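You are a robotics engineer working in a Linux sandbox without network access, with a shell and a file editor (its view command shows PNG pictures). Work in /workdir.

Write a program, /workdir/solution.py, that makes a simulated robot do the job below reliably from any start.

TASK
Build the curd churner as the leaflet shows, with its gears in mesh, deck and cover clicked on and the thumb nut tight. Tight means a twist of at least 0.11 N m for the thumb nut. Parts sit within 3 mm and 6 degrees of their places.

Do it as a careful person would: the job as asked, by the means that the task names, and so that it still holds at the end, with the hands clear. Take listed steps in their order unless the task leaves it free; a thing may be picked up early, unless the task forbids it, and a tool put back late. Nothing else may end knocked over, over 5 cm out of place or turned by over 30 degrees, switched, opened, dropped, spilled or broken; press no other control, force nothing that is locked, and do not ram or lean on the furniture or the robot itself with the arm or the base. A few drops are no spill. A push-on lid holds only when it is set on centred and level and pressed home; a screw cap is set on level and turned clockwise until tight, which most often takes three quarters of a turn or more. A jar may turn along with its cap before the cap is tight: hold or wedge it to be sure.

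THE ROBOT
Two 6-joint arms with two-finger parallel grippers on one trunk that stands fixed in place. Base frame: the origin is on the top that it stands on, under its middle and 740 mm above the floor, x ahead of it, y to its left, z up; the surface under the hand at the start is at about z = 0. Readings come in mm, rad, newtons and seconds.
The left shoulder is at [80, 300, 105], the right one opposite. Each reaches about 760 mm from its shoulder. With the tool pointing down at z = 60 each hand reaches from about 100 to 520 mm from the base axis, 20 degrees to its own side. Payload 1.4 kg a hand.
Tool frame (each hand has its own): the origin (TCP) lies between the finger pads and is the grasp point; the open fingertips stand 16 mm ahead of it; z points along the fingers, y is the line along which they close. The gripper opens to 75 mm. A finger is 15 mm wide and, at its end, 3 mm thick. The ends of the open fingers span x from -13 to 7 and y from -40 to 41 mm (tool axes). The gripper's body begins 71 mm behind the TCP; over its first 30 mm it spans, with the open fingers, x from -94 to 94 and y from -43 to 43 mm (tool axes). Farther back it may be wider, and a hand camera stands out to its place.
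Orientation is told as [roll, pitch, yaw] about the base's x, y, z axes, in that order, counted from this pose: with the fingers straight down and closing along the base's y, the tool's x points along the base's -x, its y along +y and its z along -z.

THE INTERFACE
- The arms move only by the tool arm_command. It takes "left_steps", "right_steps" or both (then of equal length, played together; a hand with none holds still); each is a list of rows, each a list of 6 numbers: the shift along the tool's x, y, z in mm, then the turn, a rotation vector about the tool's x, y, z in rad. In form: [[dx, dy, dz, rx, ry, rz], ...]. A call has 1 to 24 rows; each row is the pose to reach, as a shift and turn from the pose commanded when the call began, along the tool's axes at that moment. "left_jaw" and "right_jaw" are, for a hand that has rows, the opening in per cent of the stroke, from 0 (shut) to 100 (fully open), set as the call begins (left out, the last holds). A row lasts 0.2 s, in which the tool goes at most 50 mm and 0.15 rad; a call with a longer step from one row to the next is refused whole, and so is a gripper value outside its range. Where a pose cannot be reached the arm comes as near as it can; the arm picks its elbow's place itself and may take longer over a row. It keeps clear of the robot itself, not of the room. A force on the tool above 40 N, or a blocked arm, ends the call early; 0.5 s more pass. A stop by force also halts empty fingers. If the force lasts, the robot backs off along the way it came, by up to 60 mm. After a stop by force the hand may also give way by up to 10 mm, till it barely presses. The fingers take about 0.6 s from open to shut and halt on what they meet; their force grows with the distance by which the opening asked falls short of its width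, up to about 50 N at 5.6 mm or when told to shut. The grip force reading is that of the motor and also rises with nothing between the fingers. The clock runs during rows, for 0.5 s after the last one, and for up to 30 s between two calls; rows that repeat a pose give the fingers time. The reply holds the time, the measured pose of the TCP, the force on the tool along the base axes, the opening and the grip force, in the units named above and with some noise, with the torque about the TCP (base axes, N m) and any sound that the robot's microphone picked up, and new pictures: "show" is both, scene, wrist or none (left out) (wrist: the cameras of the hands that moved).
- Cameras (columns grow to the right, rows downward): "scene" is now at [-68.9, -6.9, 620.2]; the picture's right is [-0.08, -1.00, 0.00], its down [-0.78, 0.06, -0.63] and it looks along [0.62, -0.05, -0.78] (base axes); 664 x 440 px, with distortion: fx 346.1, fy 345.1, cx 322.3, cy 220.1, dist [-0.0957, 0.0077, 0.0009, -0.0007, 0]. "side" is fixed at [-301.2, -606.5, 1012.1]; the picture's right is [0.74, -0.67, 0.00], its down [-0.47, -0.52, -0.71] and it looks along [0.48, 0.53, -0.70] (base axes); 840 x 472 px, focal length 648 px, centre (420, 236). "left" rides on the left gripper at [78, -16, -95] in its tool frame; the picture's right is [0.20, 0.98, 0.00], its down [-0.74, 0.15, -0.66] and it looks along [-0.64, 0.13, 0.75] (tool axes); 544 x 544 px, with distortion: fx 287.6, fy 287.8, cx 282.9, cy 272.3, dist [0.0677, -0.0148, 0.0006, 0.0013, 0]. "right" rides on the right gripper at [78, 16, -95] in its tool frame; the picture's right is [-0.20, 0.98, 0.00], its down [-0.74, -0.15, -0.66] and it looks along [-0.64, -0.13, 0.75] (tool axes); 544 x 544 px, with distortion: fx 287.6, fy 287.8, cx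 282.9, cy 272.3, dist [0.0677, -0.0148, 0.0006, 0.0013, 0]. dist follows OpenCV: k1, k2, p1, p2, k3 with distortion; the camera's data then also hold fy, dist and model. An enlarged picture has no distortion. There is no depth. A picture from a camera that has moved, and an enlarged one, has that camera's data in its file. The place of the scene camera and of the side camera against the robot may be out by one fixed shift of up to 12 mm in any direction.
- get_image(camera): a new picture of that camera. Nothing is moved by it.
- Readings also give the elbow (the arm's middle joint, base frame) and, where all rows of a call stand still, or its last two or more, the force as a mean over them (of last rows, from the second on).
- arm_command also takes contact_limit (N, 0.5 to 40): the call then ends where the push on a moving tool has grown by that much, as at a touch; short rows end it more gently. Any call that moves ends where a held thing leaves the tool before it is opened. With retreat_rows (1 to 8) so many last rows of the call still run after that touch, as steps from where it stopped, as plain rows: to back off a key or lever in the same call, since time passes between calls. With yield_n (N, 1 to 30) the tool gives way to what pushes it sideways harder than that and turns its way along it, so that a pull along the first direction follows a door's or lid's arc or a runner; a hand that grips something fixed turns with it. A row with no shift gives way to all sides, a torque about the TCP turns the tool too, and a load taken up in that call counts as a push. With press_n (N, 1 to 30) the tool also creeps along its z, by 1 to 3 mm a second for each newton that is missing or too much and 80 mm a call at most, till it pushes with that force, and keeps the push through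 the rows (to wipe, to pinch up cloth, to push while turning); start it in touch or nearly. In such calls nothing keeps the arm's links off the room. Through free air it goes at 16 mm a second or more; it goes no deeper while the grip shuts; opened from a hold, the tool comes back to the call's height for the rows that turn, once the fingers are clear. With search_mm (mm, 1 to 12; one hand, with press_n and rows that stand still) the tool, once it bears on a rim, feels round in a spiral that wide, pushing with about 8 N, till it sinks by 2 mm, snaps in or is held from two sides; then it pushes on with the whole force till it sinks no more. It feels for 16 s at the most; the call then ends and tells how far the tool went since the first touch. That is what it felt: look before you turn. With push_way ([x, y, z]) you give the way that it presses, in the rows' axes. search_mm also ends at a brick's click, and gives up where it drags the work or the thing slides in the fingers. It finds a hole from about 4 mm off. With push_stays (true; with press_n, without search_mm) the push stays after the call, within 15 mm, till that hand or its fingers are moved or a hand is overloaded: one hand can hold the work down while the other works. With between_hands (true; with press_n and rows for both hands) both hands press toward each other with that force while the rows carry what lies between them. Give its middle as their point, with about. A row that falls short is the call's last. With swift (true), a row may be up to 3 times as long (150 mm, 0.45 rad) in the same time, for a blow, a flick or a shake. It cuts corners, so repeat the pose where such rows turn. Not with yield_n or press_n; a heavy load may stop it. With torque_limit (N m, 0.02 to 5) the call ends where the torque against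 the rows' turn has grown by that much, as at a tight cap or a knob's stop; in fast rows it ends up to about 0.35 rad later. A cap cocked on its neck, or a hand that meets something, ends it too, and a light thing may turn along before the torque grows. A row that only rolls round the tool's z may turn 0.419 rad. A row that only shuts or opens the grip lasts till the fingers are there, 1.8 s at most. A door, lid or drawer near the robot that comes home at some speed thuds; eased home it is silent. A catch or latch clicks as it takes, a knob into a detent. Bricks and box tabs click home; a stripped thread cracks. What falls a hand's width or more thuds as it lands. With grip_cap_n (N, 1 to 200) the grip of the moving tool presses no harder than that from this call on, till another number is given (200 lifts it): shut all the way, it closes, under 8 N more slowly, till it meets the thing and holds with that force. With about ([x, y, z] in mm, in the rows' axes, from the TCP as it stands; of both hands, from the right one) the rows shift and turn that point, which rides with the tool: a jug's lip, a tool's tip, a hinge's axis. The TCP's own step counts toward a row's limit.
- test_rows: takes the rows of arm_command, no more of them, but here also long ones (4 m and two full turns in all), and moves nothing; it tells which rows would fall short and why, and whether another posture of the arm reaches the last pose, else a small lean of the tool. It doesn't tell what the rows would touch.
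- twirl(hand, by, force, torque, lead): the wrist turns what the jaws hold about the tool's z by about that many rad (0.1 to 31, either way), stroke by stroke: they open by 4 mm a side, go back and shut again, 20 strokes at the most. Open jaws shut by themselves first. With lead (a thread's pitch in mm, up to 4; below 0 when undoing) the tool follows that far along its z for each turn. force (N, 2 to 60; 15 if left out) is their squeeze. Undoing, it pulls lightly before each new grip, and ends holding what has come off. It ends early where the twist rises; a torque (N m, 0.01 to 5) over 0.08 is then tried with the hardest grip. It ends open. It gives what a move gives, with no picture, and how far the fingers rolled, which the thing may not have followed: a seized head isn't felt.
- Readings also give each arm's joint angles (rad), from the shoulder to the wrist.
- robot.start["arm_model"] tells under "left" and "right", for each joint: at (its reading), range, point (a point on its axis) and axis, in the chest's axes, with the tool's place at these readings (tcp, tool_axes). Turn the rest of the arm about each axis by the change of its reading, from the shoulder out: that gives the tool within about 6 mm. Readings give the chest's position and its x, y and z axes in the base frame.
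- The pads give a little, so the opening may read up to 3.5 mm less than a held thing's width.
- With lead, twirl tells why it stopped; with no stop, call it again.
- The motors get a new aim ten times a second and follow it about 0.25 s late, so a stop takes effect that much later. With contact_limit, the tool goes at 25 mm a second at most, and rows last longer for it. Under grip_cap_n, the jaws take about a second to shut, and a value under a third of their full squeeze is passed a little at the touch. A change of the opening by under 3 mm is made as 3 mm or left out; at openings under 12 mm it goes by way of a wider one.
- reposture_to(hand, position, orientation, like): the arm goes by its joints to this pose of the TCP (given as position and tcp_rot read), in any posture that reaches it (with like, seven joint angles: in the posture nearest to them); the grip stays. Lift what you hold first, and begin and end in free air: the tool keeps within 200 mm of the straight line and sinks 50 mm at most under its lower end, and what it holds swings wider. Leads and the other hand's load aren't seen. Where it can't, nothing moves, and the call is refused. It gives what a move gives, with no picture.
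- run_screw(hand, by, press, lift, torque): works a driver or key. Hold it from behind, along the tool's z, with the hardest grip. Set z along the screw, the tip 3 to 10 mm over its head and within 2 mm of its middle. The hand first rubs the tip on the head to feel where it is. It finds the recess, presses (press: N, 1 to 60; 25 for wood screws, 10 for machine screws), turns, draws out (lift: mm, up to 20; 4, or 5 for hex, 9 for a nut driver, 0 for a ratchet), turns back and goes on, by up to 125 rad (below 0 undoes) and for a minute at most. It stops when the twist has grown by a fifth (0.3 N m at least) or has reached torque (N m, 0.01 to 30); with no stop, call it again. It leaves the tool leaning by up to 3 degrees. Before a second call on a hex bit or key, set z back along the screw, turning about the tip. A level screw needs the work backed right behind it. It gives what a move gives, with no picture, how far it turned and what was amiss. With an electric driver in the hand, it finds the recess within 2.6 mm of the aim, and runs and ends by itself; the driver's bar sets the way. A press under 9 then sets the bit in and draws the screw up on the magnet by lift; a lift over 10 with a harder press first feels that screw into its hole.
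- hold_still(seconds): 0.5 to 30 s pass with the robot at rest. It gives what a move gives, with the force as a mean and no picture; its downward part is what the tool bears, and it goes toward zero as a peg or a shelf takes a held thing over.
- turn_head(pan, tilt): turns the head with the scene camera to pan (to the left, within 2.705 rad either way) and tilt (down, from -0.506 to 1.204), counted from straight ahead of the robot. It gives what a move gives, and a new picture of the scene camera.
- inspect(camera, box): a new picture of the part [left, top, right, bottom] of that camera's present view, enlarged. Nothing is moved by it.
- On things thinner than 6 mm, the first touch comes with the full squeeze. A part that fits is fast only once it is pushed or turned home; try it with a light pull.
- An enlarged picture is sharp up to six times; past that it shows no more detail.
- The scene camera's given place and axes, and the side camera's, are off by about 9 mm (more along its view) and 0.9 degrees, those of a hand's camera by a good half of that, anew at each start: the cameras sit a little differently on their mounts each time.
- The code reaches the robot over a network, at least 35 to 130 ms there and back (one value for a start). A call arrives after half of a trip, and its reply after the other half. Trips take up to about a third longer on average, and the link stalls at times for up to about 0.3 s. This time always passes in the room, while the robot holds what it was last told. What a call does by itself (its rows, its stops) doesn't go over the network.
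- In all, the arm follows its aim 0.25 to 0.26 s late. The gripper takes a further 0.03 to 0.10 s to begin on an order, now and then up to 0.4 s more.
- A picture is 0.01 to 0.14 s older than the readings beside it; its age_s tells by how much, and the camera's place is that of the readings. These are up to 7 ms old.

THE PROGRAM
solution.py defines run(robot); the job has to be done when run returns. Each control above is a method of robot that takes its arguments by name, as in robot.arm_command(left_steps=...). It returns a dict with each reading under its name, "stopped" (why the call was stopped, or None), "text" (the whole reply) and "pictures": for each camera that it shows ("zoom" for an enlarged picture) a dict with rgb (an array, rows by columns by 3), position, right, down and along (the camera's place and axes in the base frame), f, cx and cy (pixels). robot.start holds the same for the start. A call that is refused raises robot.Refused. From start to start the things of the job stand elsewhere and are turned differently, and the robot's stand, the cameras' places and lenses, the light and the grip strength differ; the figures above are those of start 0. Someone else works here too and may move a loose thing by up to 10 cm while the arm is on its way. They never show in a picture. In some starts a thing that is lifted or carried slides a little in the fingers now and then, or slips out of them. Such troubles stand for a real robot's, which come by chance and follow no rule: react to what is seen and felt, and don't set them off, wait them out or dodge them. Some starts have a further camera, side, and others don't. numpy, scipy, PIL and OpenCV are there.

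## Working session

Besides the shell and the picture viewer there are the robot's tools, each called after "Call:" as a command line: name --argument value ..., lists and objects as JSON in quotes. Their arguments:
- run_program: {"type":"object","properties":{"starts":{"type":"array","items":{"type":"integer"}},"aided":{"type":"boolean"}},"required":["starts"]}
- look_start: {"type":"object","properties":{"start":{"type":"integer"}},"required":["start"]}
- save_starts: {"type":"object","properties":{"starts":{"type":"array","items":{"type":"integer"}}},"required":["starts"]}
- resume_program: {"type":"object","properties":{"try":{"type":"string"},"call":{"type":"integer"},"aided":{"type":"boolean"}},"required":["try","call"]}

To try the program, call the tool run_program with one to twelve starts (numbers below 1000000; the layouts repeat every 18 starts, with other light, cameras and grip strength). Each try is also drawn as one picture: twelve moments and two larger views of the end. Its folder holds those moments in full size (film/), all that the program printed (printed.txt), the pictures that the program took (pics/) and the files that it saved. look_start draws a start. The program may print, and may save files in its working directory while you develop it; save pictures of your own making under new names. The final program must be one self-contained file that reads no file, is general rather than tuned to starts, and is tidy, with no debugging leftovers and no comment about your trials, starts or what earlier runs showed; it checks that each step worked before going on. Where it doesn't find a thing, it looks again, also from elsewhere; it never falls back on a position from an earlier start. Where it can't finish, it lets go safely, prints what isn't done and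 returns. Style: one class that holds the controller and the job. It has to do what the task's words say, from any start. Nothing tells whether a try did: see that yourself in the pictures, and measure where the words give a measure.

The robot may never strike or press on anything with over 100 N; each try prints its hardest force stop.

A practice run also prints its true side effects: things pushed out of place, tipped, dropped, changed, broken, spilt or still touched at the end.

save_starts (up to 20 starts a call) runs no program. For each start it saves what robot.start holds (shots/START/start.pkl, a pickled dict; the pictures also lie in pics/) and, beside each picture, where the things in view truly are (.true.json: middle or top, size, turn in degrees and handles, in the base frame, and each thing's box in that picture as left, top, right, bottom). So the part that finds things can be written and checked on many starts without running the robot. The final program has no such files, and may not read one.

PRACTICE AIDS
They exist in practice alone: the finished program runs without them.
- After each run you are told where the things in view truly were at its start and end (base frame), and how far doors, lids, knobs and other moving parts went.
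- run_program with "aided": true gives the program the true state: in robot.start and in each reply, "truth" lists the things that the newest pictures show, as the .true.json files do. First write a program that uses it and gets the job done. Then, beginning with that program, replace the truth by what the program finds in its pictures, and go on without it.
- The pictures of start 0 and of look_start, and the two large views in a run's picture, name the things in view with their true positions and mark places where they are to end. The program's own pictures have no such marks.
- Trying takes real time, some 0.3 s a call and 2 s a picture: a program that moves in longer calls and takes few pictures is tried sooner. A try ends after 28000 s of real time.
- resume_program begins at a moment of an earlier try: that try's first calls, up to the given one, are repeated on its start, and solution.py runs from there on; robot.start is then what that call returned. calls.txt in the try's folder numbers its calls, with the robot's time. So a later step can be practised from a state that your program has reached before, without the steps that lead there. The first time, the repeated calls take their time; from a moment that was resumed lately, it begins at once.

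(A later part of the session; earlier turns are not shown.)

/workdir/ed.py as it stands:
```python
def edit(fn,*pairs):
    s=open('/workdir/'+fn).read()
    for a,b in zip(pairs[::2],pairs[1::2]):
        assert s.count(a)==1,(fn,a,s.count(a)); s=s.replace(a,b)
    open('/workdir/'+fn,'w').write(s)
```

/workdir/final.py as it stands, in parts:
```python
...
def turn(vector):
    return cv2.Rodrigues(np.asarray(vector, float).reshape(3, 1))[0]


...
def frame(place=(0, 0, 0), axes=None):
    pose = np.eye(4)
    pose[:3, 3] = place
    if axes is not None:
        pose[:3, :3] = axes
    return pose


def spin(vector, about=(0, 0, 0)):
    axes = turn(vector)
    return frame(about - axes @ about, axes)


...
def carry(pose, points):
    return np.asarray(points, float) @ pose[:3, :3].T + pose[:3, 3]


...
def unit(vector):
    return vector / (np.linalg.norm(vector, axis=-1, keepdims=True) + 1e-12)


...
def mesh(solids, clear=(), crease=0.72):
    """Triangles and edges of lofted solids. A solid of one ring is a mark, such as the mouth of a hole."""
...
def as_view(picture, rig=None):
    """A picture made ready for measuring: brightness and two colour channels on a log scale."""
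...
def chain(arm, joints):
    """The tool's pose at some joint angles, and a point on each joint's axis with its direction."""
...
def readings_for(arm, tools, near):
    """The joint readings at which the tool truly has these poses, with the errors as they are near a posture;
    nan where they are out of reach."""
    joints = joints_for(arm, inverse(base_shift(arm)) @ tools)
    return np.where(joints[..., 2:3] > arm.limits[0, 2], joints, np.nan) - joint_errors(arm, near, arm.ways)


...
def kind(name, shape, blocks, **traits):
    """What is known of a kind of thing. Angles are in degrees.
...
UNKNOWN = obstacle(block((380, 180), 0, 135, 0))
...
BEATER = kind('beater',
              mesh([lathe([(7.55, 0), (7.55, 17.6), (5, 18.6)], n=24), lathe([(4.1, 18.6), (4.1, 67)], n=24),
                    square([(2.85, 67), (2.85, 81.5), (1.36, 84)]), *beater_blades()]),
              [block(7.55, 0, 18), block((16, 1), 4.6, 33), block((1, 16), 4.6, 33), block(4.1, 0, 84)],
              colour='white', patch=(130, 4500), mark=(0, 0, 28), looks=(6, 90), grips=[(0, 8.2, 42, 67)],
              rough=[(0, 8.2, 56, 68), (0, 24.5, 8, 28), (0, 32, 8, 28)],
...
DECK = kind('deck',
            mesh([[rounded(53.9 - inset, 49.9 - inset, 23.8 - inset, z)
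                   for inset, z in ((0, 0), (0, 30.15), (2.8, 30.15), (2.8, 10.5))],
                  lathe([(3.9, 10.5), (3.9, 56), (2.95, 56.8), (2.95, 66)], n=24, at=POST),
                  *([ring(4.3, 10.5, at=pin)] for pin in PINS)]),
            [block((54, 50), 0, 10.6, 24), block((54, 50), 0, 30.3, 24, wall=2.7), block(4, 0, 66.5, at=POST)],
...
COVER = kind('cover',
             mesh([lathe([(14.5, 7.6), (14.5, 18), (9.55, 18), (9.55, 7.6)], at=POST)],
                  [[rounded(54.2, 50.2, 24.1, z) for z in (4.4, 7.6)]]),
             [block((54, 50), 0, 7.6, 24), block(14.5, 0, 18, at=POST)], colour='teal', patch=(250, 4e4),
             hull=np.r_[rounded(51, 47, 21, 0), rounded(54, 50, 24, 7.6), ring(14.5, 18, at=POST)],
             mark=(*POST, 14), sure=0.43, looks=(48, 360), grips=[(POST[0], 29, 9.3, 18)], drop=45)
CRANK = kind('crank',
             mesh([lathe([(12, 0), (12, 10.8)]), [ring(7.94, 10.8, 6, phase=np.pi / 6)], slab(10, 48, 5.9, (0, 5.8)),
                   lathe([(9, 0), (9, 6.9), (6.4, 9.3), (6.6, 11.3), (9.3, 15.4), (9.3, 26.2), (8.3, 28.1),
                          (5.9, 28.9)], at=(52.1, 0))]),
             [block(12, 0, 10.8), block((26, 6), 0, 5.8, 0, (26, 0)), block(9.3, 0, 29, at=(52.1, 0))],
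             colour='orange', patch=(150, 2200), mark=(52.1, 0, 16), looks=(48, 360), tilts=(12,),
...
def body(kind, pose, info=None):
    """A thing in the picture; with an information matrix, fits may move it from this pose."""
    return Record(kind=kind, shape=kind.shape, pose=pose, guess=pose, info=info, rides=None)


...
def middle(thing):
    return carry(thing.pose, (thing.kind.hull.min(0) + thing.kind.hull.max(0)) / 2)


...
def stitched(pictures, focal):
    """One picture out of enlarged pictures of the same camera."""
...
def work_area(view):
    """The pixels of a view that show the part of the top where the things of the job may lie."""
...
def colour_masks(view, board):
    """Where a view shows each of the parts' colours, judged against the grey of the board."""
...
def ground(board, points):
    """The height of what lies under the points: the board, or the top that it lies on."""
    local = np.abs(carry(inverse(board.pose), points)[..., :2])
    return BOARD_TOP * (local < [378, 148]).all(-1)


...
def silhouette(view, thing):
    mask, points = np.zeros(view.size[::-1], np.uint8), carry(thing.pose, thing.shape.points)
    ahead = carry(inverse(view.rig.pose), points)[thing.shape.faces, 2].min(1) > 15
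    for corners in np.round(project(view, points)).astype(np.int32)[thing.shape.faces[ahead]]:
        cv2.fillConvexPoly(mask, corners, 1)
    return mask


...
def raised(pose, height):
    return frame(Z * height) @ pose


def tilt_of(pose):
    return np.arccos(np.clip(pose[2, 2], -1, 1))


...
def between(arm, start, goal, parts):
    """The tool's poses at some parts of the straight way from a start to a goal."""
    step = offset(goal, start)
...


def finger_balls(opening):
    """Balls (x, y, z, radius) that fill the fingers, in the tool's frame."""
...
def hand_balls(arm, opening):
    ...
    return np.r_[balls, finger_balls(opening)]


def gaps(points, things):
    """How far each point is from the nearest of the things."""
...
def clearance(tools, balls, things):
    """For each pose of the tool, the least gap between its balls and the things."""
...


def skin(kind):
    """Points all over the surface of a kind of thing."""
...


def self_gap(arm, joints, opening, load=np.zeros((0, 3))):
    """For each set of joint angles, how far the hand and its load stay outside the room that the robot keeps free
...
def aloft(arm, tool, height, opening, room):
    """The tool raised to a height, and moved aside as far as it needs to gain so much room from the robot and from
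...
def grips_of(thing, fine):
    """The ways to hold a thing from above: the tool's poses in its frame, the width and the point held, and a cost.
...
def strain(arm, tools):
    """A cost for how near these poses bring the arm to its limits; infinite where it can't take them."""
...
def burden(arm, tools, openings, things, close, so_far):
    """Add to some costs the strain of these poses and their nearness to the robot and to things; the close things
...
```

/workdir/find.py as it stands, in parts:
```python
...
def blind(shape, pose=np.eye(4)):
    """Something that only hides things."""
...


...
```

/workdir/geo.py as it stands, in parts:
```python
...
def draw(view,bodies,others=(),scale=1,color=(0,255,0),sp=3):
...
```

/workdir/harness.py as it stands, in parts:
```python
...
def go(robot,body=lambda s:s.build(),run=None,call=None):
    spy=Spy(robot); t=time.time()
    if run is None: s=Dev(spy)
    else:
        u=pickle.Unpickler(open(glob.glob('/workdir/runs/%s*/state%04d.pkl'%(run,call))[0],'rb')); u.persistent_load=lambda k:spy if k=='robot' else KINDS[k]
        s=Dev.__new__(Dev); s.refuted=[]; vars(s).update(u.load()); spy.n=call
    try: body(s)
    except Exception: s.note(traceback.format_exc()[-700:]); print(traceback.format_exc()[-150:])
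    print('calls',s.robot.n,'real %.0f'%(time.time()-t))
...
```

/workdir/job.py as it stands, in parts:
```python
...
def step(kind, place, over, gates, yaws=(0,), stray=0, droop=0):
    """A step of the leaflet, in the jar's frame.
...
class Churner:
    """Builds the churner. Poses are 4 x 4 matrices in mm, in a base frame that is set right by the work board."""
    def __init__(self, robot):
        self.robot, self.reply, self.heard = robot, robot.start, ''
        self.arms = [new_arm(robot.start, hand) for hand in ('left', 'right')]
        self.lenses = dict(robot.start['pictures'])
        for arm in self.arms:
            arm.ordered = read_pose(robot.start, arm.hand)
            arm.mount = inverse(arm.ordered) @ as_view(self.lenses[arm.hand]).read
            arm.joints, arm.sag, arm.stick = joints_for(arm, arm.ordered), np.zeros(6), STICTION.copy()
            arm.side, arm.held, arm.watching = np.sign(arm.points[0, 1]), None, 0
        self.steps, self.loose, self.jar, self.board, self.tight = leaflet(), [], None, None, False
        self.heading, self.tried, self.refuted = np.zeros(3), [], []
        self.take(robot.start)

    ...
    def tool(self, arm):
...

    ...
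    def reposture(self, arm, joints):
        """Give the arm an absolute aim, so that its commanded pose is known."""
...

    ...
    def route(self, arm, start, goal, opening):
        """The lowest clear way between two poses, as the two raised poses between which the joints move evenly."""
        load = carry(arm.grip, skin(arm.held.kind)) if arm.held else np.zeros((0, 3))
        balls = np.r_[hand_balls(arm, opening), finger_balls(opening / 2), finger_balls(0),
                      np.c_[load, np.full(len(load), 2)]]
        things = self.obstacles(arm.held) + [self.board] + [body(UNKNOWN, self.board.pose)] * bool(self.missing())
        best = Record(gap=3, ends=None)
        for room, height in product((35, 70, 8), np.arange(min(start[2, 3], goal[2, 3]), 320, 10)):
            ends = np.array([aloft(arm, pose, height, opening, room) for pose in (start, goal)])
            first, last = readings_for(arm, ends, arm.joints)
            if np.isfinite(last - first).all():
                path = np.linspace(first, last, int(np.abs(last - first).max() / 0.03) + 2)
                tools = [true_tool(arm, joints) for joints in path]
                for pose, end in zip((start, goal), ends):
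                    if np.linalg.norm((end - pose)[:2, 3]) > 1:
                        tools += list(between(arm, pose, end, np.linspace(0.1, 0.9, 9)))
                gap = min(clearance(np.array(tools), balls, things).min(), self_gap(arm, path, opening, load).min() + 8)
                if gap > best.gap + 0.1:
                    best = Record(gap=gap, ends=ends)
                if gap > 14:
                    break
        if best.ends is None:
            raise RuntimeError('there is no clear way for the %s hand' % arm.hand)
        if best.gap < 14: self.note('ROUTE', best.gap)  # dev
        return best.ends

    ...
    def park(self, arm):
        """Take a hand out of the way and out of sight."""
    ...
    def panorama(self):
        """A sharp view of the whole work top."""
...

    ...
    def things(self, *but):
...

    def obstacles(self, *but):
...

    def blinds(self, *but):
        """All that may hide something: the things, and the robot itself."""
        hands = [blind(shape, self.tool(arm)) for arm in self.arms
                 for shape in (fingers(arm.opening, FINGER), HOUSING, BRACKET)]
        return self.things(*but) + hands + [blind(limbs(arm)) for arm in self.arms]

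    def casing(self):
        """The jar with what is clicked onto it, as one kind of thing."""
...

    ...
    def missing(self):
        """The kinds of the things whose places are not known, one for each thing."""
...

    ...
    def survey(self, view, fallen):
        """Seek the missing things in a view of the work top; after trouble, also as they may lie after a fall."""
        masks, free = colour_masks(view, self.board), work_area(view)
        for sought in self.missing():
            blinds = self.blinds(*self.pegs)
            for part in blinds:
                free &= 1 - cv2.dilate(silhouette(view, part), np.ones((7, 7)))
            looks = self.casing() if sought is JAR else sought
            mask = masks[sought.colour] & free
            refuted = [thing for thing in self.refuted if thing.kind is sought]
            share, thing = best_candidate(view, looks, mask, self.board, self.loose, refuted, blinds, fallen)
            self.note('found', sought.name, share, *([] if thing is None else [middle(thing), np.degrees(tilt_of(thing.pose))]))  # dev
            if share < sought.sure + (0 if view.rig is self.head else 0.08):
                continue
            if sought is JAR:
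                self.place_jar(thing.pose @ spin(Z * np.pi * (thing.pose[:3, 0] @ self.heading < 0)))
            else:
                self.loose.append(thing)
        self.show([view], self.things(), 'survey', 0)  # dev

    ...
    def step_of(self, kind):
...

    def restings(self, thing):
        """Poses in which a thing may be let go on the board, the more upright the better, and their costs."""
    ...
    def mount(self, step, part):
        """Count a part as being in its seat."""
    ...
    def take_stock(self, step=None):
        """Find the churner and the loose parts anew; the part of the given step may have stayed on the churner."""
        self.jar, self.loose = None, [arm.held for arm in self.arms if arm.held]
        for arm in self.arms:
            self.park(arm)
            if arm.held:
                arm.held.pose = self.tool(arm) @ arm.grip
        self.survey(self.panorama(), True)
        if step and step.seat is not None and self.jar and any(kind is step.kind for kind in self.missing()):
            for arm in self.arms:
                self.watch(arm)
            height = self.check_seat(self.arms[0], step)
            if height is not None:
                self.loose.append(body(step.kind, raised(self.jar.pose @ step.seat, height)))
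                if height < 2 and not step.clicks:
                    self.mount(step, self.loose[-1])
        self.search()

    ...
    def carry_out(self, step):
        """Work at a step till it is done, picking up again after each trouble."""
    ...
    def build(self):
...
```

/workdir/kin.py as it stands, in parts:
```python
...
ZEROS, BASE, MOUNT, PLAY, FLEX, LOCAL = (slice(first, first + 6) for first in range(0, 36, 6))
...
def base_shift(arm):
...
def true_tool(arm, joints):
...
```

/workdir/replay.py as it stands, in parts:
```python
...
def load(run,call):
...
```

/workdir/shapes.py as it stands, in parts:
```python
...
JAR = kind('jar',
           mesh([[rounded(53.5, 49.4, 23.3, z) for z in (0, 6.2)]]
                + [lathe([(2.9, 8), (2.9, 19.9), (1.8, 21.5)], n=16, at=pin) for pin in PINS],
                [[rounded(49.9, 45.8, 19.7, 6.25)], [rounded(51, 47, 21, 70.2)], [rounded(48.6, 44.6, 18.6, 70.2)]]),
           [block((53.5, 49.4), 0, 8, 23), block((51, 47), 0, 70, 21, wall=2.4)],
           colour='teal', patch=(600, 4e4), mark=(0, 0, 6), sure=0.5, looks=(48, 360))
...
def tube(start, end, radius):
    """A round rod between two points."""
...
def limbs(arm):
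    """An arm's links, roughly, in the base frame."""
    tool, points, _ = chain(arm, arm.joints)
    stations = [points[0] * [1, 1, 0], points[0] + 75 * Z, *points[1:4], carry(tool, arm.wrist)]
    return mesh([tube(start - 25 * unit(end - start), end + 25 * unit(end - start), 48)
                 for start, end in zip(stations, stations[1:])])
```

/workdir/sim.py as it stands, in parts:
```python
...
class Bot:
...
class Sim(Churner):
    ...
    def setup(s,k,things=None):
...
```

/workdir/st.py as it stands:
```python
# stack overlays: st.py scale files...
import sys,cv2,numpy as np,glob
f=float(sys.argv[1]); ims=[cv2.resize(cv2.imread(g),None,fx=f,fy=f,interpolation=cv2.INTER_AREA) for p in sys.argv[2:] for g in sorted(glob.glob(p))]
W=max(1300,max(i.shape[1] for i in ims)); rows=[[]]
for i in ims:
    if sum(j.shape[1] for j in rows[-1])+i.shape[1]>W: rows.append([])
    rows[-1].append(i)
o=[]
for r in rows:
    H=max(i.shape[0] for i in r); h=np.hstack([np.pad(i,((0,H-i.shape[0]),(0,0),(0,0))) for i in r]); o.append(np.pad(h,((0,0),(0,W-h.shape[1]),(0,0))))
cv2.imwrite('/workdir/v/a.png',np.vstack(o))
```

```bash
cd /workdir && cat > sv.py <<'E'
# offline re-survey from a run's own pictures: sv.py RUN STATECALL FIRSTPIC [kinds]
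import sys,json
from replay import *
def pic(d,n):
    p=json.load(open('%s/pics/%03d_zoom.json'%(d,n))); p={k:(np.array(v) if isinstance(v,list) else v) for k,v in p.items()}
    p['rgb']=cv2.imread('%s/pics/%03d_zoom.png'%(d,n))[...,::-1].copy(); return p
def panos(d):
    ns=sorted(int(os.path.basename(f)[:-10]) for f in glob.glob(d+'/pics/*_zoom.json')); P={n:json.load(open('%s/pics/%03d_zoom.json'%(d,n))) for n in ns}
    out=[];i=0
    while i<len(ns)-7:
        if ns[i+7]==ns[i]+7 and all(P[ns[i+j]]['position'][2]>500 for j in range(8)): out.append(ns[i]); i+=8
        else: i+=1
    return out
def pano(s,d,n): return as_view(stitched([pic(d,n+i) for i in range(8)],1100),s.head)
if __name__=='__main__':
    d=glob.glob('/workdir/runs/%s*'%sys.argv[1])[0]; print(panos(d))
    s=load(sys.argv[1],int(sys.argv[2])); v=pano(s,d,panos(d)[int(sys.argv[3])])
    m=colour_masks(v,s.board); free=work_area(v); f0=free.copy()
    for part in s.blinds(*s.pegs): free&=1-cv2.dilate(silhouette(v,part),np.ones((7,7)))
    im=np.asarray(v.rgb).astype(np.uint8).copy(); im[free==0]//=2; im[m['orange']>0]=(255,0,255)
    cv2.imwrite('v/b.png',im[...,::-1]); print(im.shape)
E
python sv.py 055_start161 608 -2 && python st.py 0.7 v/b.png
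```

```text
[15, 161, 219, 541, 661]
(743, 2011, 3)
```

View /workdir/v/a.png

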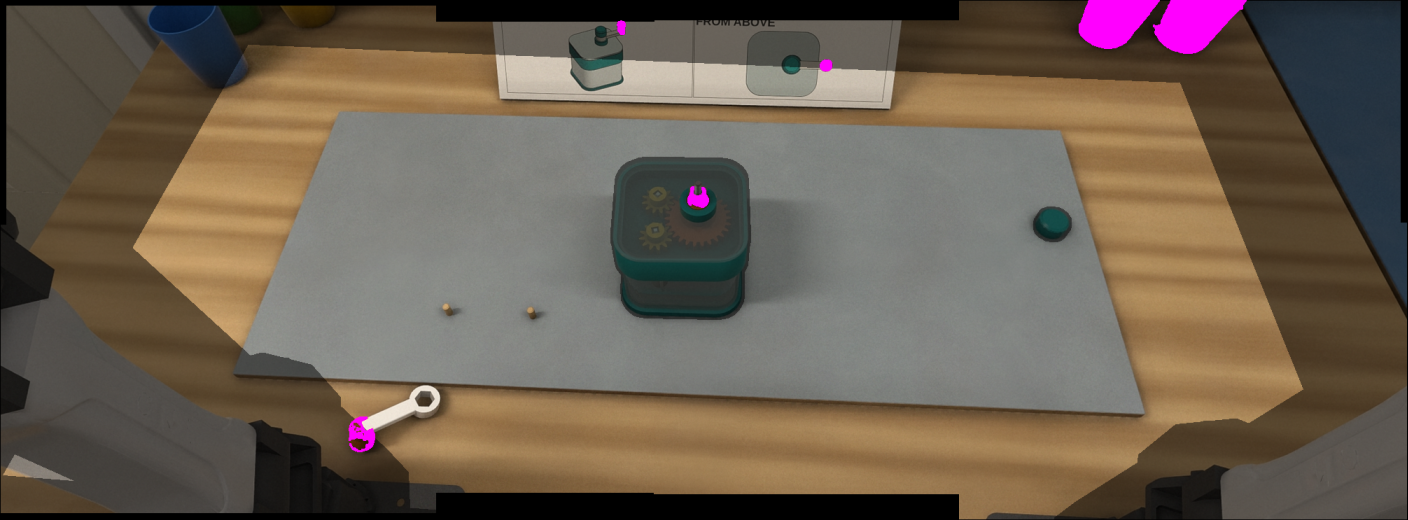

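```bash
cd /workdir && for f in $(grep -l -E "left the tool|slipped out" runs/0*/log.txt runs/0*/printed.txt | cut -d/ -f2 | sort -u); do echo "== $f"; [ -f runs/$f/log.txt ] && grep -B6 -A14 -E "STOPPED.*left the tool|slipped out" runs/$f/log.txt | grep -E "STEP|gripped|STOPPED|TROUBLE|heard" | cut -c1-110 | head -8; done
```

```text
== 028_start0
#712 t1079 STOPPED stopped in row 14 (right hand): the held thing left the tool; the commanded pose is now the
#716 t1088 STOPPED stopped in row 11 (right hand): the held thing left the tool; the commanded pose is now the
#720 t1096 STOPPED stopped in row 13 (right hand): the held thing left the tool; the commanded pose is now the
== 031_start36
#120 t215 STEP deck left True 3.40 7.90 20.00
#131 t235 gripped 6.80 7.90
#134 t239 STOPPED stopped in row 5 (left hand): the held thing left the tool; the commanded pose is now the 
#135 t240 TROUBLE stopped in row 5 (left hand): the held thing left the tool; the commanded pose is now the me
#151 t264 STEP deck left True 3.27 7.90 15.00
#155 t282 TROUBLE the deck is not where it was
== 046_start102
#326 t552 STEP cover right True 5.25 29 20.00
#339 t575 gripped 28.60 29
#340 t577 STOPPED stopped in row 4 (right hand): the held thing left the tool; the commanded pose is now the
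#341 t578 TROUBLE stopped in row 4 (right hand): the held thing left the tool; the commanded pose is now the m
#357 t606 STEP cover right True 5.26 29 20.00
#368 t630 gripped 28.30 29
== 055_start151
#382 t605 STEP crank left True 8.09 18.60 32.00
#397 t642 gripped 17.30 18.60
#398 t644 STOPPED stopped in row 4 (left hand): the held thing left the tool; the commanded pose is now the 
#399 t644 TROUBLE stopped in row 4 (left hand): the held thing left the tool; the commanded pose is now the me
#401 t648 TROUBLE there is no clear way for the left hand
#403 t662 TROUBLE there is no clear way for the left hand
== 055_start159
#431 t705 STEP crank left True 7.82 24.00 20.00
#445 t740 gripped 22.10 24.00
#448 t744 STOPPED stopped in row 7 (left hand): the held thing left the tool; the commanded pose is now the 
#449 t745 TROUBLE stopped in row 7 (left hand): the held thing left the tool; the commanded pose is now the me
#462 t758 STEP crank left True 7.85 18.60 32.00
#473 t783 gripped 17.30 18.60
#475 t784 TROUBLE the crank cannot be put in place as it is held
== 055_start161
#166 t339 STEP deck left True 7.35 7.90 20.00
#179 t358 gripped 6.80 7.90
#182 t365 STOPPED stopped in row 8 (left hand): the held thing left the tool; the commanded pose is now the 
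#183 t366 TROUBLE stopped in row 8 (left hand): the held thing left the tool; the commanded pose is now the me
#195 t380 STEP deck left True 3.39 7.90 20.00
#466 t799 STEP crank right True 41.00 18.60 40.00
#484 t836 gripped 17.50 18.60
#487 t842 STOPPED stopped in row 9 (right hand): the held thing left the tool; the commanded pose is now the
```

```bash
cd /workdir && cat > t151.py <<'E'
from replay import *
s=load('055_start151',382)
arm=s.arms[0]; step=s.step_of(CRANK)
plan=s.plan([t for t in s.loose if t.kind is CRANK],step)
print(plan.arm.hand,plan.cost,plan.tool[:3,3],np.degrees(tilt_of(plan.tool@spin(X*np.pi))))
s.reposture(arm,readings_for(arm,raised(plan.tool,8),arm.joints)); arm.opening=s.robot.op['left']=15
s.jar=None; s.loose=[]
start=s.tool(arm)
for op in (15,30,45):
  balls=np.r_[hand_balls(arm,op),finger_balls(op/2),finger_balls(0)]
  print(op,clearance(start[None],balls,s.obstacles()+[s.board]),self_gap(arm,arm.joints[None],op))
  for h in range(40,321,40):
    print(h,[ (np.round(aloft(arm,start,h,op,room)[:3,3]).tolist(), int(self_gap(arm,readings_for(arm,aloft(arm,start,h,op,room)[None],arm.joints),op)[0]), int(clearance(aloft(arm,start,h,op,room)[None],balls,[body(UNKNOWN,s.board.pose)])[0])) for room in (35,70,8)])
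  break
try: s.park(arm); print('ok')
except Exception as e: print(e)
E
python t151.py
```

```text
left 8.087499580160861 [215.5 240.5  29. ] 32.000412462994426
15 [15.8] [29.8]
40 [([230.0, 226.0, 40.0], 48, -60), ([258.0, 198.0, 40.0], 87, -73), ([215.0, 240.0, 40.0], 29, -46)]
80 [([230.0, 226.0, 80.0], 52, -43), ([258.0, 198.0, 80.0], 89, -68), ([215.0, 240.0, 80.0], 33, -33)]
120 [([235.0, 240.0, 120.0], 60, -39), ([258.0, 198.0, 120.0], 93, -40), ([215.0, 240.0, 120.0], 39, -26)]
160 [([255.0, 240.0, 160.0], 83, -1), ([275.0, 240.0, 160.0], 99, 0), ([215.0, 240.0, 160.0], 43, -2)]
200 [([255.0, 240.0, 200.0], 94, 37), ([275.0, 240.0, 200.0], 109, 38), ([235.0, 240.0, 200.0], 73, 37)]
240 [([255.0, 240.0, 240.0], 108, 77), ([275.0, 240.0, 240.0], 122, 77), ([255.0, 240.0, 240.0], 108, 77)]
280 [([215.0, 280.0, 280.0], -49, -77), ([215.0, 280.0, 280.0], -49, -77), ([215.0, 280.0, 280.0], -49, -77)]
320 [([235.0, 240.0, 320.0], -29, -38), ([235.0, 240.0, 320.0], -29, -38), ([235.0, 240.0, 320.0], -29, -38)]
ok
```

```bash
cd /workdir && cp job.py job_v51.py && cp shapes.py shapes_v51.py && cp plan.py plan_v51.py && cp find.py find_v51.py && cat > sv2.py <<'E'
from sv import *
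out=[]
for run,call,k in (('055_start161',608,-2),('055_start151',41,0)):
    d=glob.glob('/workdir/runs/%s*'%run)[0]
    s=load(run,call); v=pano(s,d,panos(d)[k]); im=np.asarray(v.rgb).astype(np.uint8).copy()
    for arm in s.arms:
        tool,p,_=chain(arm,arm.joints); print(np.round(p), np.round(carry(tool,arm.wrist)))
        for sh,c in ((limbs(arm),(255,0,0)),(mesh([tube(p[0]*[1,1,0],p[0]*[1,1,0]+100*Z,36)]),(0,255,0))):
            m=silhouette(v,blind(sh)); cv2.drawContours(im,cv2.findContours(m,0,1)[0],-1,c,2)
    out.append(np.hstack([im[250:,:800],im[250:,-600:]]))
cv2.imwrite('v/a.png',np.vstack(out)[...,::-1])
E
python sv2.py
```

```text
[[ 60. 300.  64.]
 [ 55. 319. 105.]
 [ 56. 313. 369.]
 [ -4. 539. 463.]
 [-21. 604. 413.]
 [-16. 584. 365.]] [-12. 570. 397.]
[[  60. -300.   64.]
 [  55. -319.  105.]
 [  57. -313.  369.]
 [  -3. -539.  464.]
 [ -20. -604.  414.]
 [ -15. -584.  366.]] [ -11. -570.  397.]
[[ 60. 300.  64.]
 [ 55. 319. 105.]
 [ 57. 311. 369.]
 [ -4. 536. 466.]
 [-22. 602. 417.]
 [-17. 582. 368.]] [-13. 567. 399.]
[[  60. -300.   64.]
 [  55. -319.  105.]
 [  57. -312.  369.]
 [  -3. -538.  461.]
 [ -21. -603.  411.]
 [ -15. -583.  363.]] [ -12. -569.  394.]
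```

View /workdir/v/a.png

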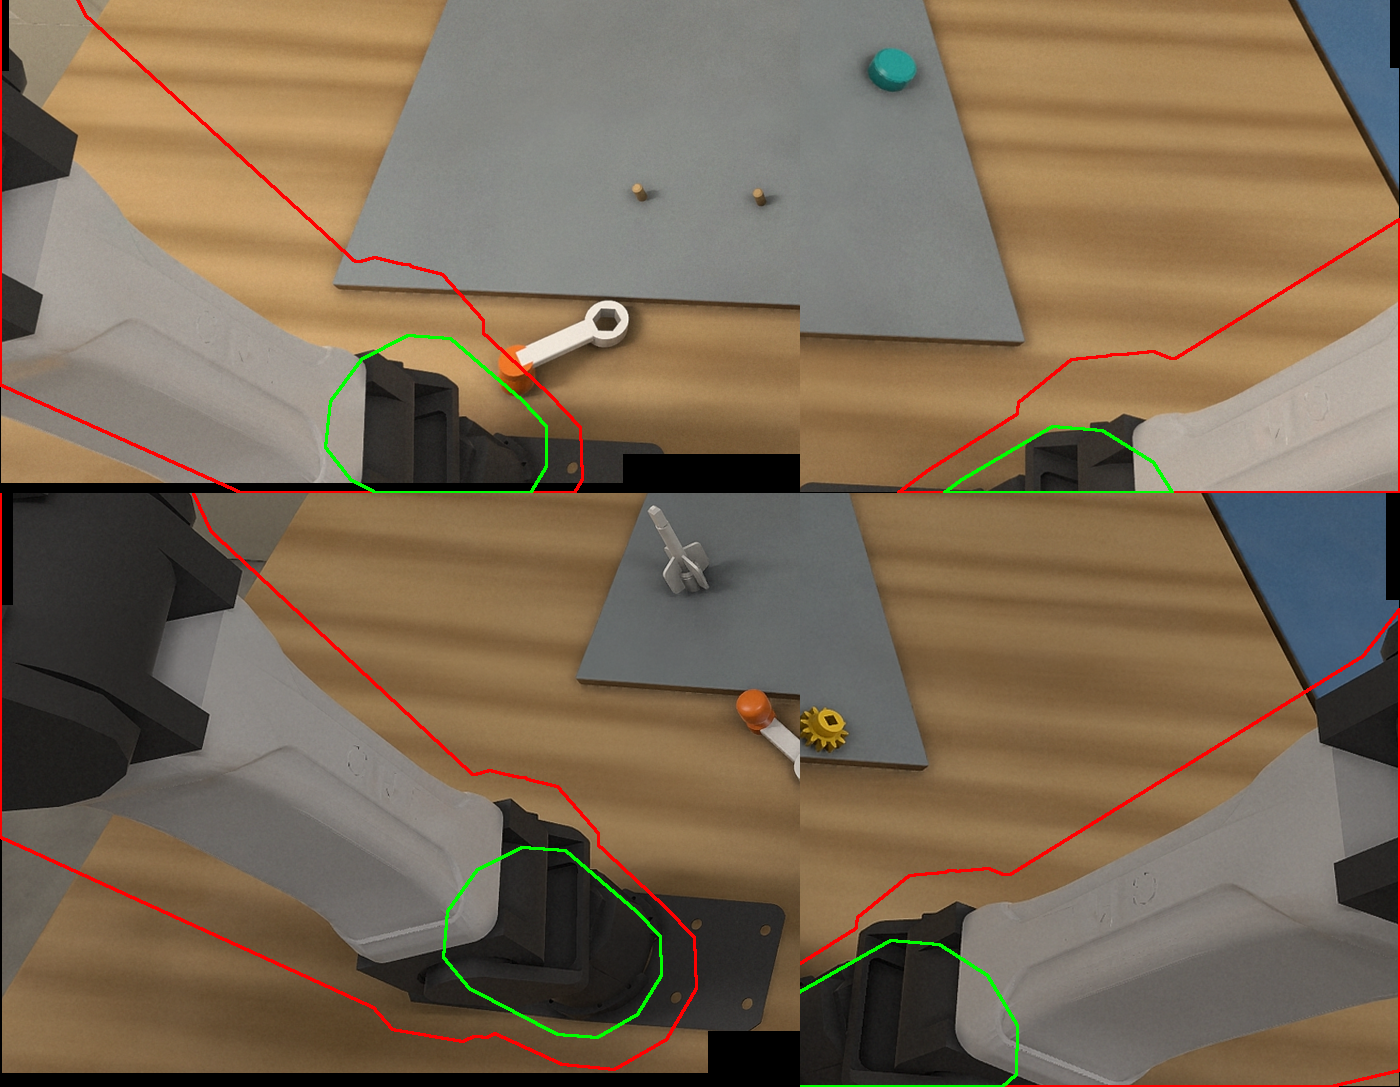

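```bash
cd /workdir && cat ed.py && grep -n "def base_shift" -A8 kin.py && python - <<'E'
from ed import edit
edit('shapes.py','''    stations = [points[0] * [1, 1, 0], points[0] + 75 * Z, *points[1:4], carry(tool, arm.wrist)]
    return mesh([tube(start - 25 * unit(end - start), end + 25 * unit(end - start), 48)
                 for start, end in zip(stations, stations[1:])])''','''    stations, foot = [*points[1:4], carry(tool, arm.wrist)], points[0] * [1, 1, 0]
    return mesh([tube(foot, foot + 100 * Z, 35)]
                + [tube(start - 25 * unit(end - start), end + 25 * unit(end - start), 48)
                   for start, end in zip(stations, stations[1:])])''')
edit('job.py','''[blind(limbs(arm)) for arm in self.arms]''','''[blind(limbs(arm), base_shift(arm)) for arm in self.arms]''')
edit('job.py','''        masks, free = colour_masks(view, self.board), work_area(view)
        for sought in self.missing():
            blinds = self.blinds(*self.pegs)
            for part in blinds:
                free &= 1 - cv2.dilate(silhouette(view, part), np.ones((7, 7)))
            looks = self.casing() if sought is JAR else sought
            mask = masks[sought.colour] & free
''','''        masks, area = colour_masks(view, self.board), work_area(view)
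        for sought in self.missing():
            blinds, mask = self.blinds(*self.pegs), masks[sought.colour] & area
            for part in blinds if sought.colour == 'white' else self.things(*self.pegs):
                mask &= 1 - cv2.dilate(silhouette(view, part), np.ones((7, 7)))
            looks = self.casing() if sought is JAR else sought
''')
edit('job.py','''        things = self.obstacles(arm.held) + [self.board] + [body(UNKNOWN, self.board.pose)] * bool(self.missing())
        best = Record(gap=3, ends=None)''','''        things, best = self.obstacles(arm.held) + [self.board], Record(gap=3, ends=None)
        unknown = [body(UNKNOWN, self.board.pose)] * bool(self.upset or self.missing())''')
edit('job.py','''                tools = [true_tool(arm, joints) for joints in path]
                for pose, end in zip((start, goal), ends):
                    if np.linalg.norm((end - pose)[:2, 3]) > 1:
                        tools += list(between(arm, pose, end, np.linspace(0.1, 0.9, 9)))
                gap = min(clearance(np.array(tools), balls, things).min(), self_gap(arm, path, opening, load).min() + 8)
''','''                tools = np.array([true_tool(arm, joints) for joints in path])
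                gap = min(clearance(tools, balls, things + unknown).min(), self_gap(arm, path, opening, load).min() + 8)
                for pose, end in zip((start, goal), ends):
                    if np.linalg.norm((end - pose)[:2, 3]) > 1:
                        slope = between(arm, pose, end, np.linspace(0.1, 0.9, 9))
                        gap = min(gap, clearance(slope, balls, things).min())
''')
edit('job.py','''        self.jar, self.loose = None, [arm.held for arm in self.arms if arm.held]
        for arm in self.arms:
            self.park(arm)
            if arm.held:
                arm.held.pose = self.tool(arm) @ arm.grip
        self.survey(self.panorama(), True)''','''        self.loose, self.upset = [arm.held for arm in self.arms if arm.held], True
        for arm in self.arms:
            self.park(arm)
            if arm.held:
                arm.held.pose = self.tool(arm) @ arm.grip
        self.jar, self.upset = None, False
        self.survey(self.panorama(), True)''')
edit('job.py','''        self.heading, self.tried, self.refuted = np.zeros(3), [], []''','''        self.heading, self.tried, self.refuted, self.upset = np.zeros(3), [], [], False''')
edit('harness.py','''s.refuted=[]; vars(s)''','''s.refuted=[]; s.upset=False; vars(s)''')
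edit('replay.py','''s.refuted=[]''','''s.refuted=[]; s.upset=False''')
E
cat > sv3.py <<'E'
from sv import *
run,call,k=sys.argv[1],int(sys.argv[2]),int(sys.argv[3])
d=glob.glob('/workdir/runs/%s*'%run)[0]
s=load(run,call); s.verbose=True; v=pano(s,d,panos(d)[k]); s.jar=None; s.loose=[]
Churner.survey(s,v,True); print('\n'.join(s.log)); s.log=[]; s.verbose=False
from geo import draw
v.rgb=np.asarray(v.rgb).astype(np.uint8); im=draw(v,s.things(),[],sp=3); cv2.imwrite('v/a.png',im[450:,300:800])
s.build(); print('\n'.join(s.log))
E
python sv3.py 055_start161 608 -2
```

```text
def edit(fn,*pairs):
    s=open('/workdir/'+fn).read()
    for a,b in zip(pairs[::2],pairs[1::2]):
        assert s.count(a)==1,(fn,a,s.count(a)); s=s.replace(a,b)
    open('/workdir/'+fn,'w').write(s)
85:def base_shift(arm):
86-    return frame(arm.errors[BASE][:3]) @ spin(arm.errors[BASE][3:], arm.points[0])
87-
88-
89-def true_tool(arm, joints):
90-    return base_shift(arm) @ chain(arm, joints + joint_errors(arm, joints, arm.ways))[0]
91-
92-
93-def true_mount(arm):
t0 found jar 0.66 [281.1 44.3 74.1] 0.02
t0 found crank 0.81 [122.6 269.7 7.6] 161.65
t0 found thumb nut 0.63 [347.9 -296.7 16.3] 0.00
Trying again: there is no way to take the crank.
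Trying again: there is no way to take the crank.
Trying again: there is no way to take the crank.
Trying again: there is no way to take the crank.
Trying again: there is no way to take the crank.
Trying again: there is no way to take the crank.
Trying again: there is no way to take the crank.
Trying again: there is no way to take the crank.
Trying again: there is no way to take the crank.
Giving up: too much went wrong at the crank. Not done: crank, thumb nut, tightening the nut.
t0 TROUBLE there is no way to take the crank
t13 TROUBLE there is no way to take the crank
t26 TROUBLE there is no way to take the crank
t38 TROUBLE there is no way to take the crank
t51 TROUBLE there is no way to take the crank
t64 TROUBLE there is no way to take the crank
t77 TROUBLE there is no way to take the crank
t90 TROUBLE there is no way to take the crank
t102 TROUBLE there is no way to take the crank
```

View /workdir/v/a.png

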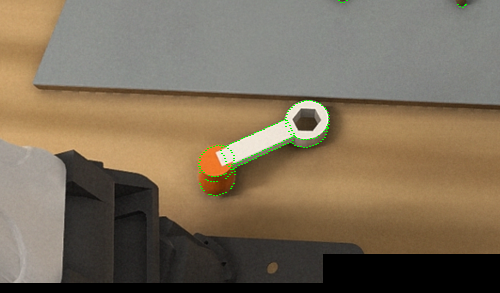

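```bash
cd /workdir && cat > sv4.py <<'E'
from sv import *
run,call,k='055_start161',608,-2
d=glob.glob('/workdir/runs/%s*'%run)[0]
s=load(run,call); v=pano(s,d,panos(d)[k]); s.jar=None; s.loose=[]
Churner.survey(s,v,True); t=s.loose[0]; pickle.dump(t.pose,open('crank161.pkl','wb'))
print(t.pose, carry(t.pose,[[0,0,5],[52,0,15]]))
g=grips_of(t,False); picks=t.pose@g.poses; others=s.obstacles(t)
print(len(picks),np.isfinite(g.costs).sum(),np.unique(g.widths[np.isfinite(g.costs)],return_counts=True))
for arm in s.arms:
    print(arm.hand,arm.errors[BASE]); st=strain(arm,picks)+g.costs; ok=np.isfinite(st); print('strain ok',ok.sum())
    for w in (24,18.6):
        i=np.flatnonzero(ok&(g.widths==w))
        if not len(i): continue
        c=clearance(picks[i],hand_balls(arm,w+16),[t,s.board]); sg=np.minimum(*(self_gap(arm,readings_for(arm,raised(picks[i],h),arm.joints),w+16) for h in (0,35)))
        print(w,len(i),'clear',(c>-.33).sum(),'self',(sg>-6).sum(),'both',((c>-.33)&(sg>-6)).sum(),c.max(),sg.max())
    b=burden(arm,picks,g.widths+16,others,[t,s.board],g.costs); print('burden',np.isfinite(b).sum(),b.min())
    for i in np.argsort(b)[:5]:
        if np.isfinite(b[i]): print(b[i],g.widths[i],picks[i][:3,2],picks[i][:3,1],g.poses[i][:3,2])
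goals,costs=s.restings(t); print(len(goals),np.unique(np.round(np.degrees([tilt_of(x) for x in goals])),return_counts=True))
E
python sv4.py; sed -n 1,133p kin.py
```

```text
[[ -0.6   0.8  -0.1 139.4]
 [  0.7   0.6   0.3 247.5]
 [  0.3   0.1  -0.9  14. ]
 [  0.    0.    0.    1. ]] [[138.9 248.9   9.3]
 [105.7 289.7  15.2]]
504 331 (array([18.6, 24. ]), array([163, 168]))
left [-35.9  -2.    2.5  -0.   -0.    0. ]
strain ok 162
24 80 clear 0 self 60 both 0 -2.0641743324014072 25.753125740329196
18.6 82 clear 60 self 0 both 0 7.274612945697786 -25.14389881097108
burden 0 inf
right [-4.8 -1.4 -0.8  0.  -0.   0. ]
strain ok 45
24 33 clear 0 self 26 both 0 -3.919010909635645 nan
18.6 12 clear 4 self 1 both 0 4.765436037136681 -3.9799871710367967
burden 0 inf
432 (array([ 0., 15., 30., 87.]), array([108, 108, 108, 108]))
from vis import *

JOINTS = [0, 1, 3, 4, 5, 6]
STIFFNESS = np.array([80, 80, 80, 10, 10, 10.0])  # N m for each rad that a joint trails its aim
STICTION = np.array([0.0055, 0.011, 0.008, 0.007, 0.0055, 0.0065])  # rad that it trails for friction
ZEROS, BASE, MOUNT, PLAY, FLEX, LOCAL = (slice(first, first + 6) for first in range(0, 36, 6))
ERROR_SIZES = np.r_[0.02, 0.02, 0.02, 0.045, 0.045, 0.05,
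                    10, 10, 4, 0.015, 0.015, 0.001,
                    5, 5, 5, 0.006, 0.006, 0.006,
                    0.003, 0.0005, 0.0005, 0.001, 0.001, 0.001,
                    0.002, 0.002, 0.002, 0.012, 0.012, 0.012,
                    0.0025, 0.0025, 0.0025, 0.004, 0.004, 0.004]


def new_arm(start, hand):
    """An arm's geometry, with the estimate of how it differs from its readings."""
    model, chest = start['arm_model'][hand], np.array(start['chest position'])
    left, _, right = np.linalg.svd(np.array(model['tool_axes']).T)
    arm = Record(hand=hand, at=np.array(model['at'])[JOINTS], limits=np.array(model['range'])[JOINTS].T,
                 points=np.array(model['point'])[JOINTS] + chest, axes=unit(np.array(model['axis'])[JOINTS]),
                 tool=frame(model['tcp'] + chest, left @ right),
                 errors=np.zeros(len(ERROR_SIZES)), doubt=np.diag(ERROR_SIZES ** 2), ways=np.zeros(6))
    across, ahead, roll = arm.axes[1], unit(np.cross(arm.axes[5], arm.axes[1])), arm.axes[5]
    wrist = arm.points[5] + roll * ((arm.points[4] - arm.points[5]) @ roll)
    arm.wrist = carry(inverse(arm.tool), wrist)
    arm.lengths = np.linalg.norm(np.cross(np.diff([*arm.points[1:4], wrist], axis=0), across), axis=1)
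    arm.shoulder = np.array([np.linalg.norm((arm.points[1] - arm.points[0])[:2]), arm.points[1, 2]])
    ahead *= np.sign(ahead @ np.cross(across, Z))
    arm.signs = np.sign((arm.axes * [Z, across, across, across, ahead, arm.tool[:3, 2]]).sum(1))
    arm.zeros = arm.at - arm.signs * link_angles(arm, arm.tool)
    arm.limits[0, 2] = arm.zeros[2] + 0.05  # the elbow is never to stand quite straight
    return arm


def link_angles(arm, tools):
    """The angles between the links that bring the tool to the given poses, or stretch the arm toward them."""
    wrist = tools[..., :3, :3] @ arm.wrist + tools[..., :3, 3] - [*arm.points[0, :2], arm.shoulder[1]]
    out, along, back = unit(wrist * [1, 1, 0]), tools[..., :3, 2], -tools[..., :3, 0]
    across = np.cross(Z, out)
    ahead = unit(np.cross(along, across))
    link = np.cross(across, ahead)
    upper, fore, last = arm.lengths
    span = wrist - arm.shoulder[0] * out - last * link
    length = np.clip(np.linalg.norm(span, axis=-1), abs(upper - fore) + 0.01, upper + fore - 0.01)

    def angle(one, other, axis):
        return np.arctan2((np.cross(one, other) * axis).sum(-1), (one * other).sum(-1))

    rise = np.arccos((length ** 2 + upper ** 2 - fore ** 2) / (2 * length * upper))
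    fall = np.arccos((length ** 2 + fore ** 2 - upper ** 2) / (2 * length * fore))
    slope = angle(out, span, across)
    return np.stack([angle(X, out, Z), slope - rise, rise + fall, angle(out, ahead, across) - slope - fall,
                     angle(link, along, ahead), angle(ahead, back, along)], -1)


def joints_for(arm, tools):
    return arm.zeros + arm.signs * link_angles(arm, tools)


def chain(arm, joints):
    """The tool's pose at some joint angles, and a point on each joint's axis with its direction."""
    pose, points, axes = np.broadcast_to(np.eye(4), (*joints.shape[:-1], 4, 4)), [], []
    for point, (x, y, z), angle in zip(arm.points, arm.axes, (joints - arm.at).T[..., None, None]):
        points.append(pose[..., :3, :3] @ point + pose[..., :3, 3])
        axes.append(pose[..., :3, :3] @ [x, y, z])
        screw = np.array([[0, -z, y], [z, 0, -x], [-y, x, 0], [0, 0, 0]]) @ np.c_[np.eye(3), -point]
        pose = pose @ (np.eye(4) + np.sin(angle) * screw + (1 - np.cos(angle)) * (screw @ screw))
    return pose @ arm.tool, np.array(points), np.array(axes)


def weight_torques(arm, joints):
    """Roughly what each joint bears of the arm's weight, in N m."""
    tool, points, axes = chain(arm, joints)
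    masses = np.array([0, 1.2, 1.0, 0.4, 0.4, 0.7])
    middles = np.array([points[0], points[1:3].mean(0), points[2:4].mean(0), *points[4:], carry(tool, [-40, 0, -90])])
    return np.array([masses[joint:] @ np.cross(middles[joint:] - points[joint], -9.81e-3 * Z) @ axes[joint]
                     for joint in range(6)])


def joint_errors(arm, joints, ways):
    errors = arm.errors
    return errors[ZEROS] + errors[PLAY] * ways + errors[FLEX] * weight_torques(arm, joints) + errors[LOCAL]


def base_shift(arm):
    return frame(arm.errors[BASE][:3]) @ spin(arm.errors[BASE][3:], arm.points[0])


def true_tool(arm, joints):
    return base_shift(arm) @ chain(arm, joints + joint_errors(arm, joints, arm.ways))[0]


def true_mount(arm):
    return nudged(arm.mount, arm.errors[MOUNT])


def readings_for(arm, tools, near):
    """The joint readings at which the tool truly has these poses, with the errors as they are near a posture;
    nan where they are out of reach."""
    joints = joints_for(arm, inverse(base_shift(arm)) @ tools)
    return np.where(joints[..., 2:3] > arm.limits[0, 2], joints, np.nan) - joint_errors(arm, near, arm.ways)


def camera_slopes(arm, joints):
    """The hand camera's true pose, and how it changes with each of the arm's errors."""
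    tool, points, axes = chain(arm, joints + joint_errors(arm, joints, arm.ways))
    camera = tool @ true_mount(arm)
    by_joint = np.r_[np.cross(axes, camera[:3, 3] - points).T, axes.T]
    slopes = np.c_[by_joint, lever(points[0], camera[:3, 3]), np.kron(np.eye(2), tool[:3, :3]),
                   by_joint * arm.ways, by_joint * weight_torques(arm, joints), by_joint]
    return base_shift(arm) @ camera, slopes


def learn(arm, slopes, change, doubt):
    """Take in that a quantity with these slopes was found changed by so much, with so much doubt left."""
    before = slopes @ arm.doubt @ slopes.T
    gain = arm.doubt @ slopes.T @ np.linalg.inv(before)
    arm.errors = arm.errors + gain @ change
    arm.doubt = arm.doubt + gain @ (doubt - before) @ gain.T


def forget(arm, travel):
    """What was learnt about one posture fades as the joints travel (rad)."""
    kept = np.ones(len(ERROR_SIZES))
    kept[LOCAL] = np.exp(-travel / 0.6)
    arm.errors = arm.errors * kept
    arm.doubt = arm.doubt * np.outer(kept, kept) + np.diag((1 - kept ** 2) * ERROR_SIZES ** 2)


def lead_for_push(arm, joints, point, way=-Z):
    """By how much the joints' aims must lead them to push through a point with one newton, down or some other way."""
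    _, points, axes = chain(arm, joints)
    return 1e-3 * np.cross(axes, carry(inverse(base_shift(arm)), point) - points) @ way / STIFFNESS
```

```bash
cd /workdir && cat > fall.py <<'E'
# offline: parts fallen near their places; does the planner get each into its seat?  fall.py seed0 seed1 [kind]
from sim import *
import io,contextlib
def fallen_pose(s,t,rng):
    for _ in range(200):
        k=t.kind; opts=[np.eye(3),*k.lying,*k.fallen]; i=rng.integers(len(opts)); axes=turn(Z*rng.uniform(0,6.28))@opts[i]
        if k is BEATER and i==0: continue
        c=middle(t)*[1,1,0]+np.r_[rng.normal(size=2)*(15 if k in(DECK,COVER) else 30),0]
        b=body(k,frame(c,axes)); b.pose=frame(c-middle(b))@b.pose; p=carry(b.pose,k.hull); g=ground(s.board,p)
        if g.min()!=g.max() and (p[g>0][:,2].min()<p[:,2].min()+9): continue
        b.pose=raised(b.pose,(g-p[:,2]).max()); p=carry(b.pose,skin(k))
        if gaps(p,s.obstacles(t)).min()<1: continue
        if min(np.linalg.norm(p[:,:2]-q,axis=1).min()-r for q,r in(([60,300],38),([60,-300],38),([0,0],55)))<0 or ((np.abs(p[:,0]-60)<38)&(np.abs(np.abs(p[:,1])-300)<100)).any(): continue
        return b.pose
def trial(seed,only=None):
    rng=np.random.default_rng(seed); k=seed%18; out=[]
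    for n in (0,2,3,5,6,7,8):
        s=Sim(Bot(k)); s.setup(k); step=s.steps[n]
        if only and step.kind.name not in only: continue
        for st in s.steps[:n]:
            st.seat=frame(st.place); s.mount(st,next(t for t in s.loose if t.kind is st.kind))
        ts=[t for t in s.loose if t.kind is step.kind]; t=ts[rng.integers(len(ts))]
        pose=fallen_pose(s,t,rng)
        if pose is None: continue
        t.pose=pose; s.loose=[o for o in s.loose if o is t or o.kind is not t.kind]; s.missing=lambda:[]; s.log=[]
        def q(step):
            step.n=getattr(step,'n',0)+1
            if step.n>=3: raise ZeroDivisionError
        s.quota=q; s.tighten=lambda a,st:setattr(s,'tight',True); s.point_crank=lambda:None
        try:
            with contextlib.redirect_stdout(io.StringIO()): s.carry_out(step)
            ok='ok'
        except (ZeroDivisionError,RuntimeError): ok='FAIL'
        tr=[l.split('TROUBLE ')[1][:45] for l in s.log if 'TROUBLE' in l]
        print(seed,ok,step.kind.name.replace(' ','_'),'tilt %.0f'%np.degrees(tilt_of(pose)),'at %.0f,%.0f'%tuple(middle(body(t.kind,pose))[:2]),'setdowns',sum('SETDOWN' in l for l in s.log),set(tr) or '',flush=True)
if __name__=='__main__':
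    for seed in range(int(sys.argv[1]),int(sys.argv[2])): trial(seed,sys.argv[3:])
E
(timeout 550 python fall.py 0 27 > fall_a.txt 2>&1 & timeout 550 python fall.py 27 54 > fall_b.txt 2>&1; wait); cat fall_a.txt fall_b.txt | awk '{k=$3" "$5; n[k]++; if($2=="FAIL")f[k]++} END{for(k in n) print k, n[k], f[k]+0}' | sort; grep -h -v "setdowns [0-9] $" fall_a.txt fall_b.txt | cut -c1-170 | head -50
```

```text
beater 90 39 0
big_gear 0 9 0
big_gear 119 11 0
big_gear 180 18 0
cover 0 38 0
crank 0 9 0
crank 162 12 3
crank 90 17 1
deck 0 39 0
small_gear 0 13 0
small_gear 126 4 0
small_gear 180 14 0
small_gear 90 8 0
thumb_nut 0 20 0
thumb_nut 90 18 0
8 FAIL crank tilt 90 at 175,275 setdowns 0 {'there is no way to take the crank'}
17 FAIL crank tilt 162 at 141,263 setdowns 0 {'there is no way to take the crank'}
35 FAIL crank tilt 162 at 134,322 setdowns 0 {'there is no way to take the crank'}
42 FAIL crank tilt 162 at 283,392 setdowns 0 {'there is no way to take the crank'}
```

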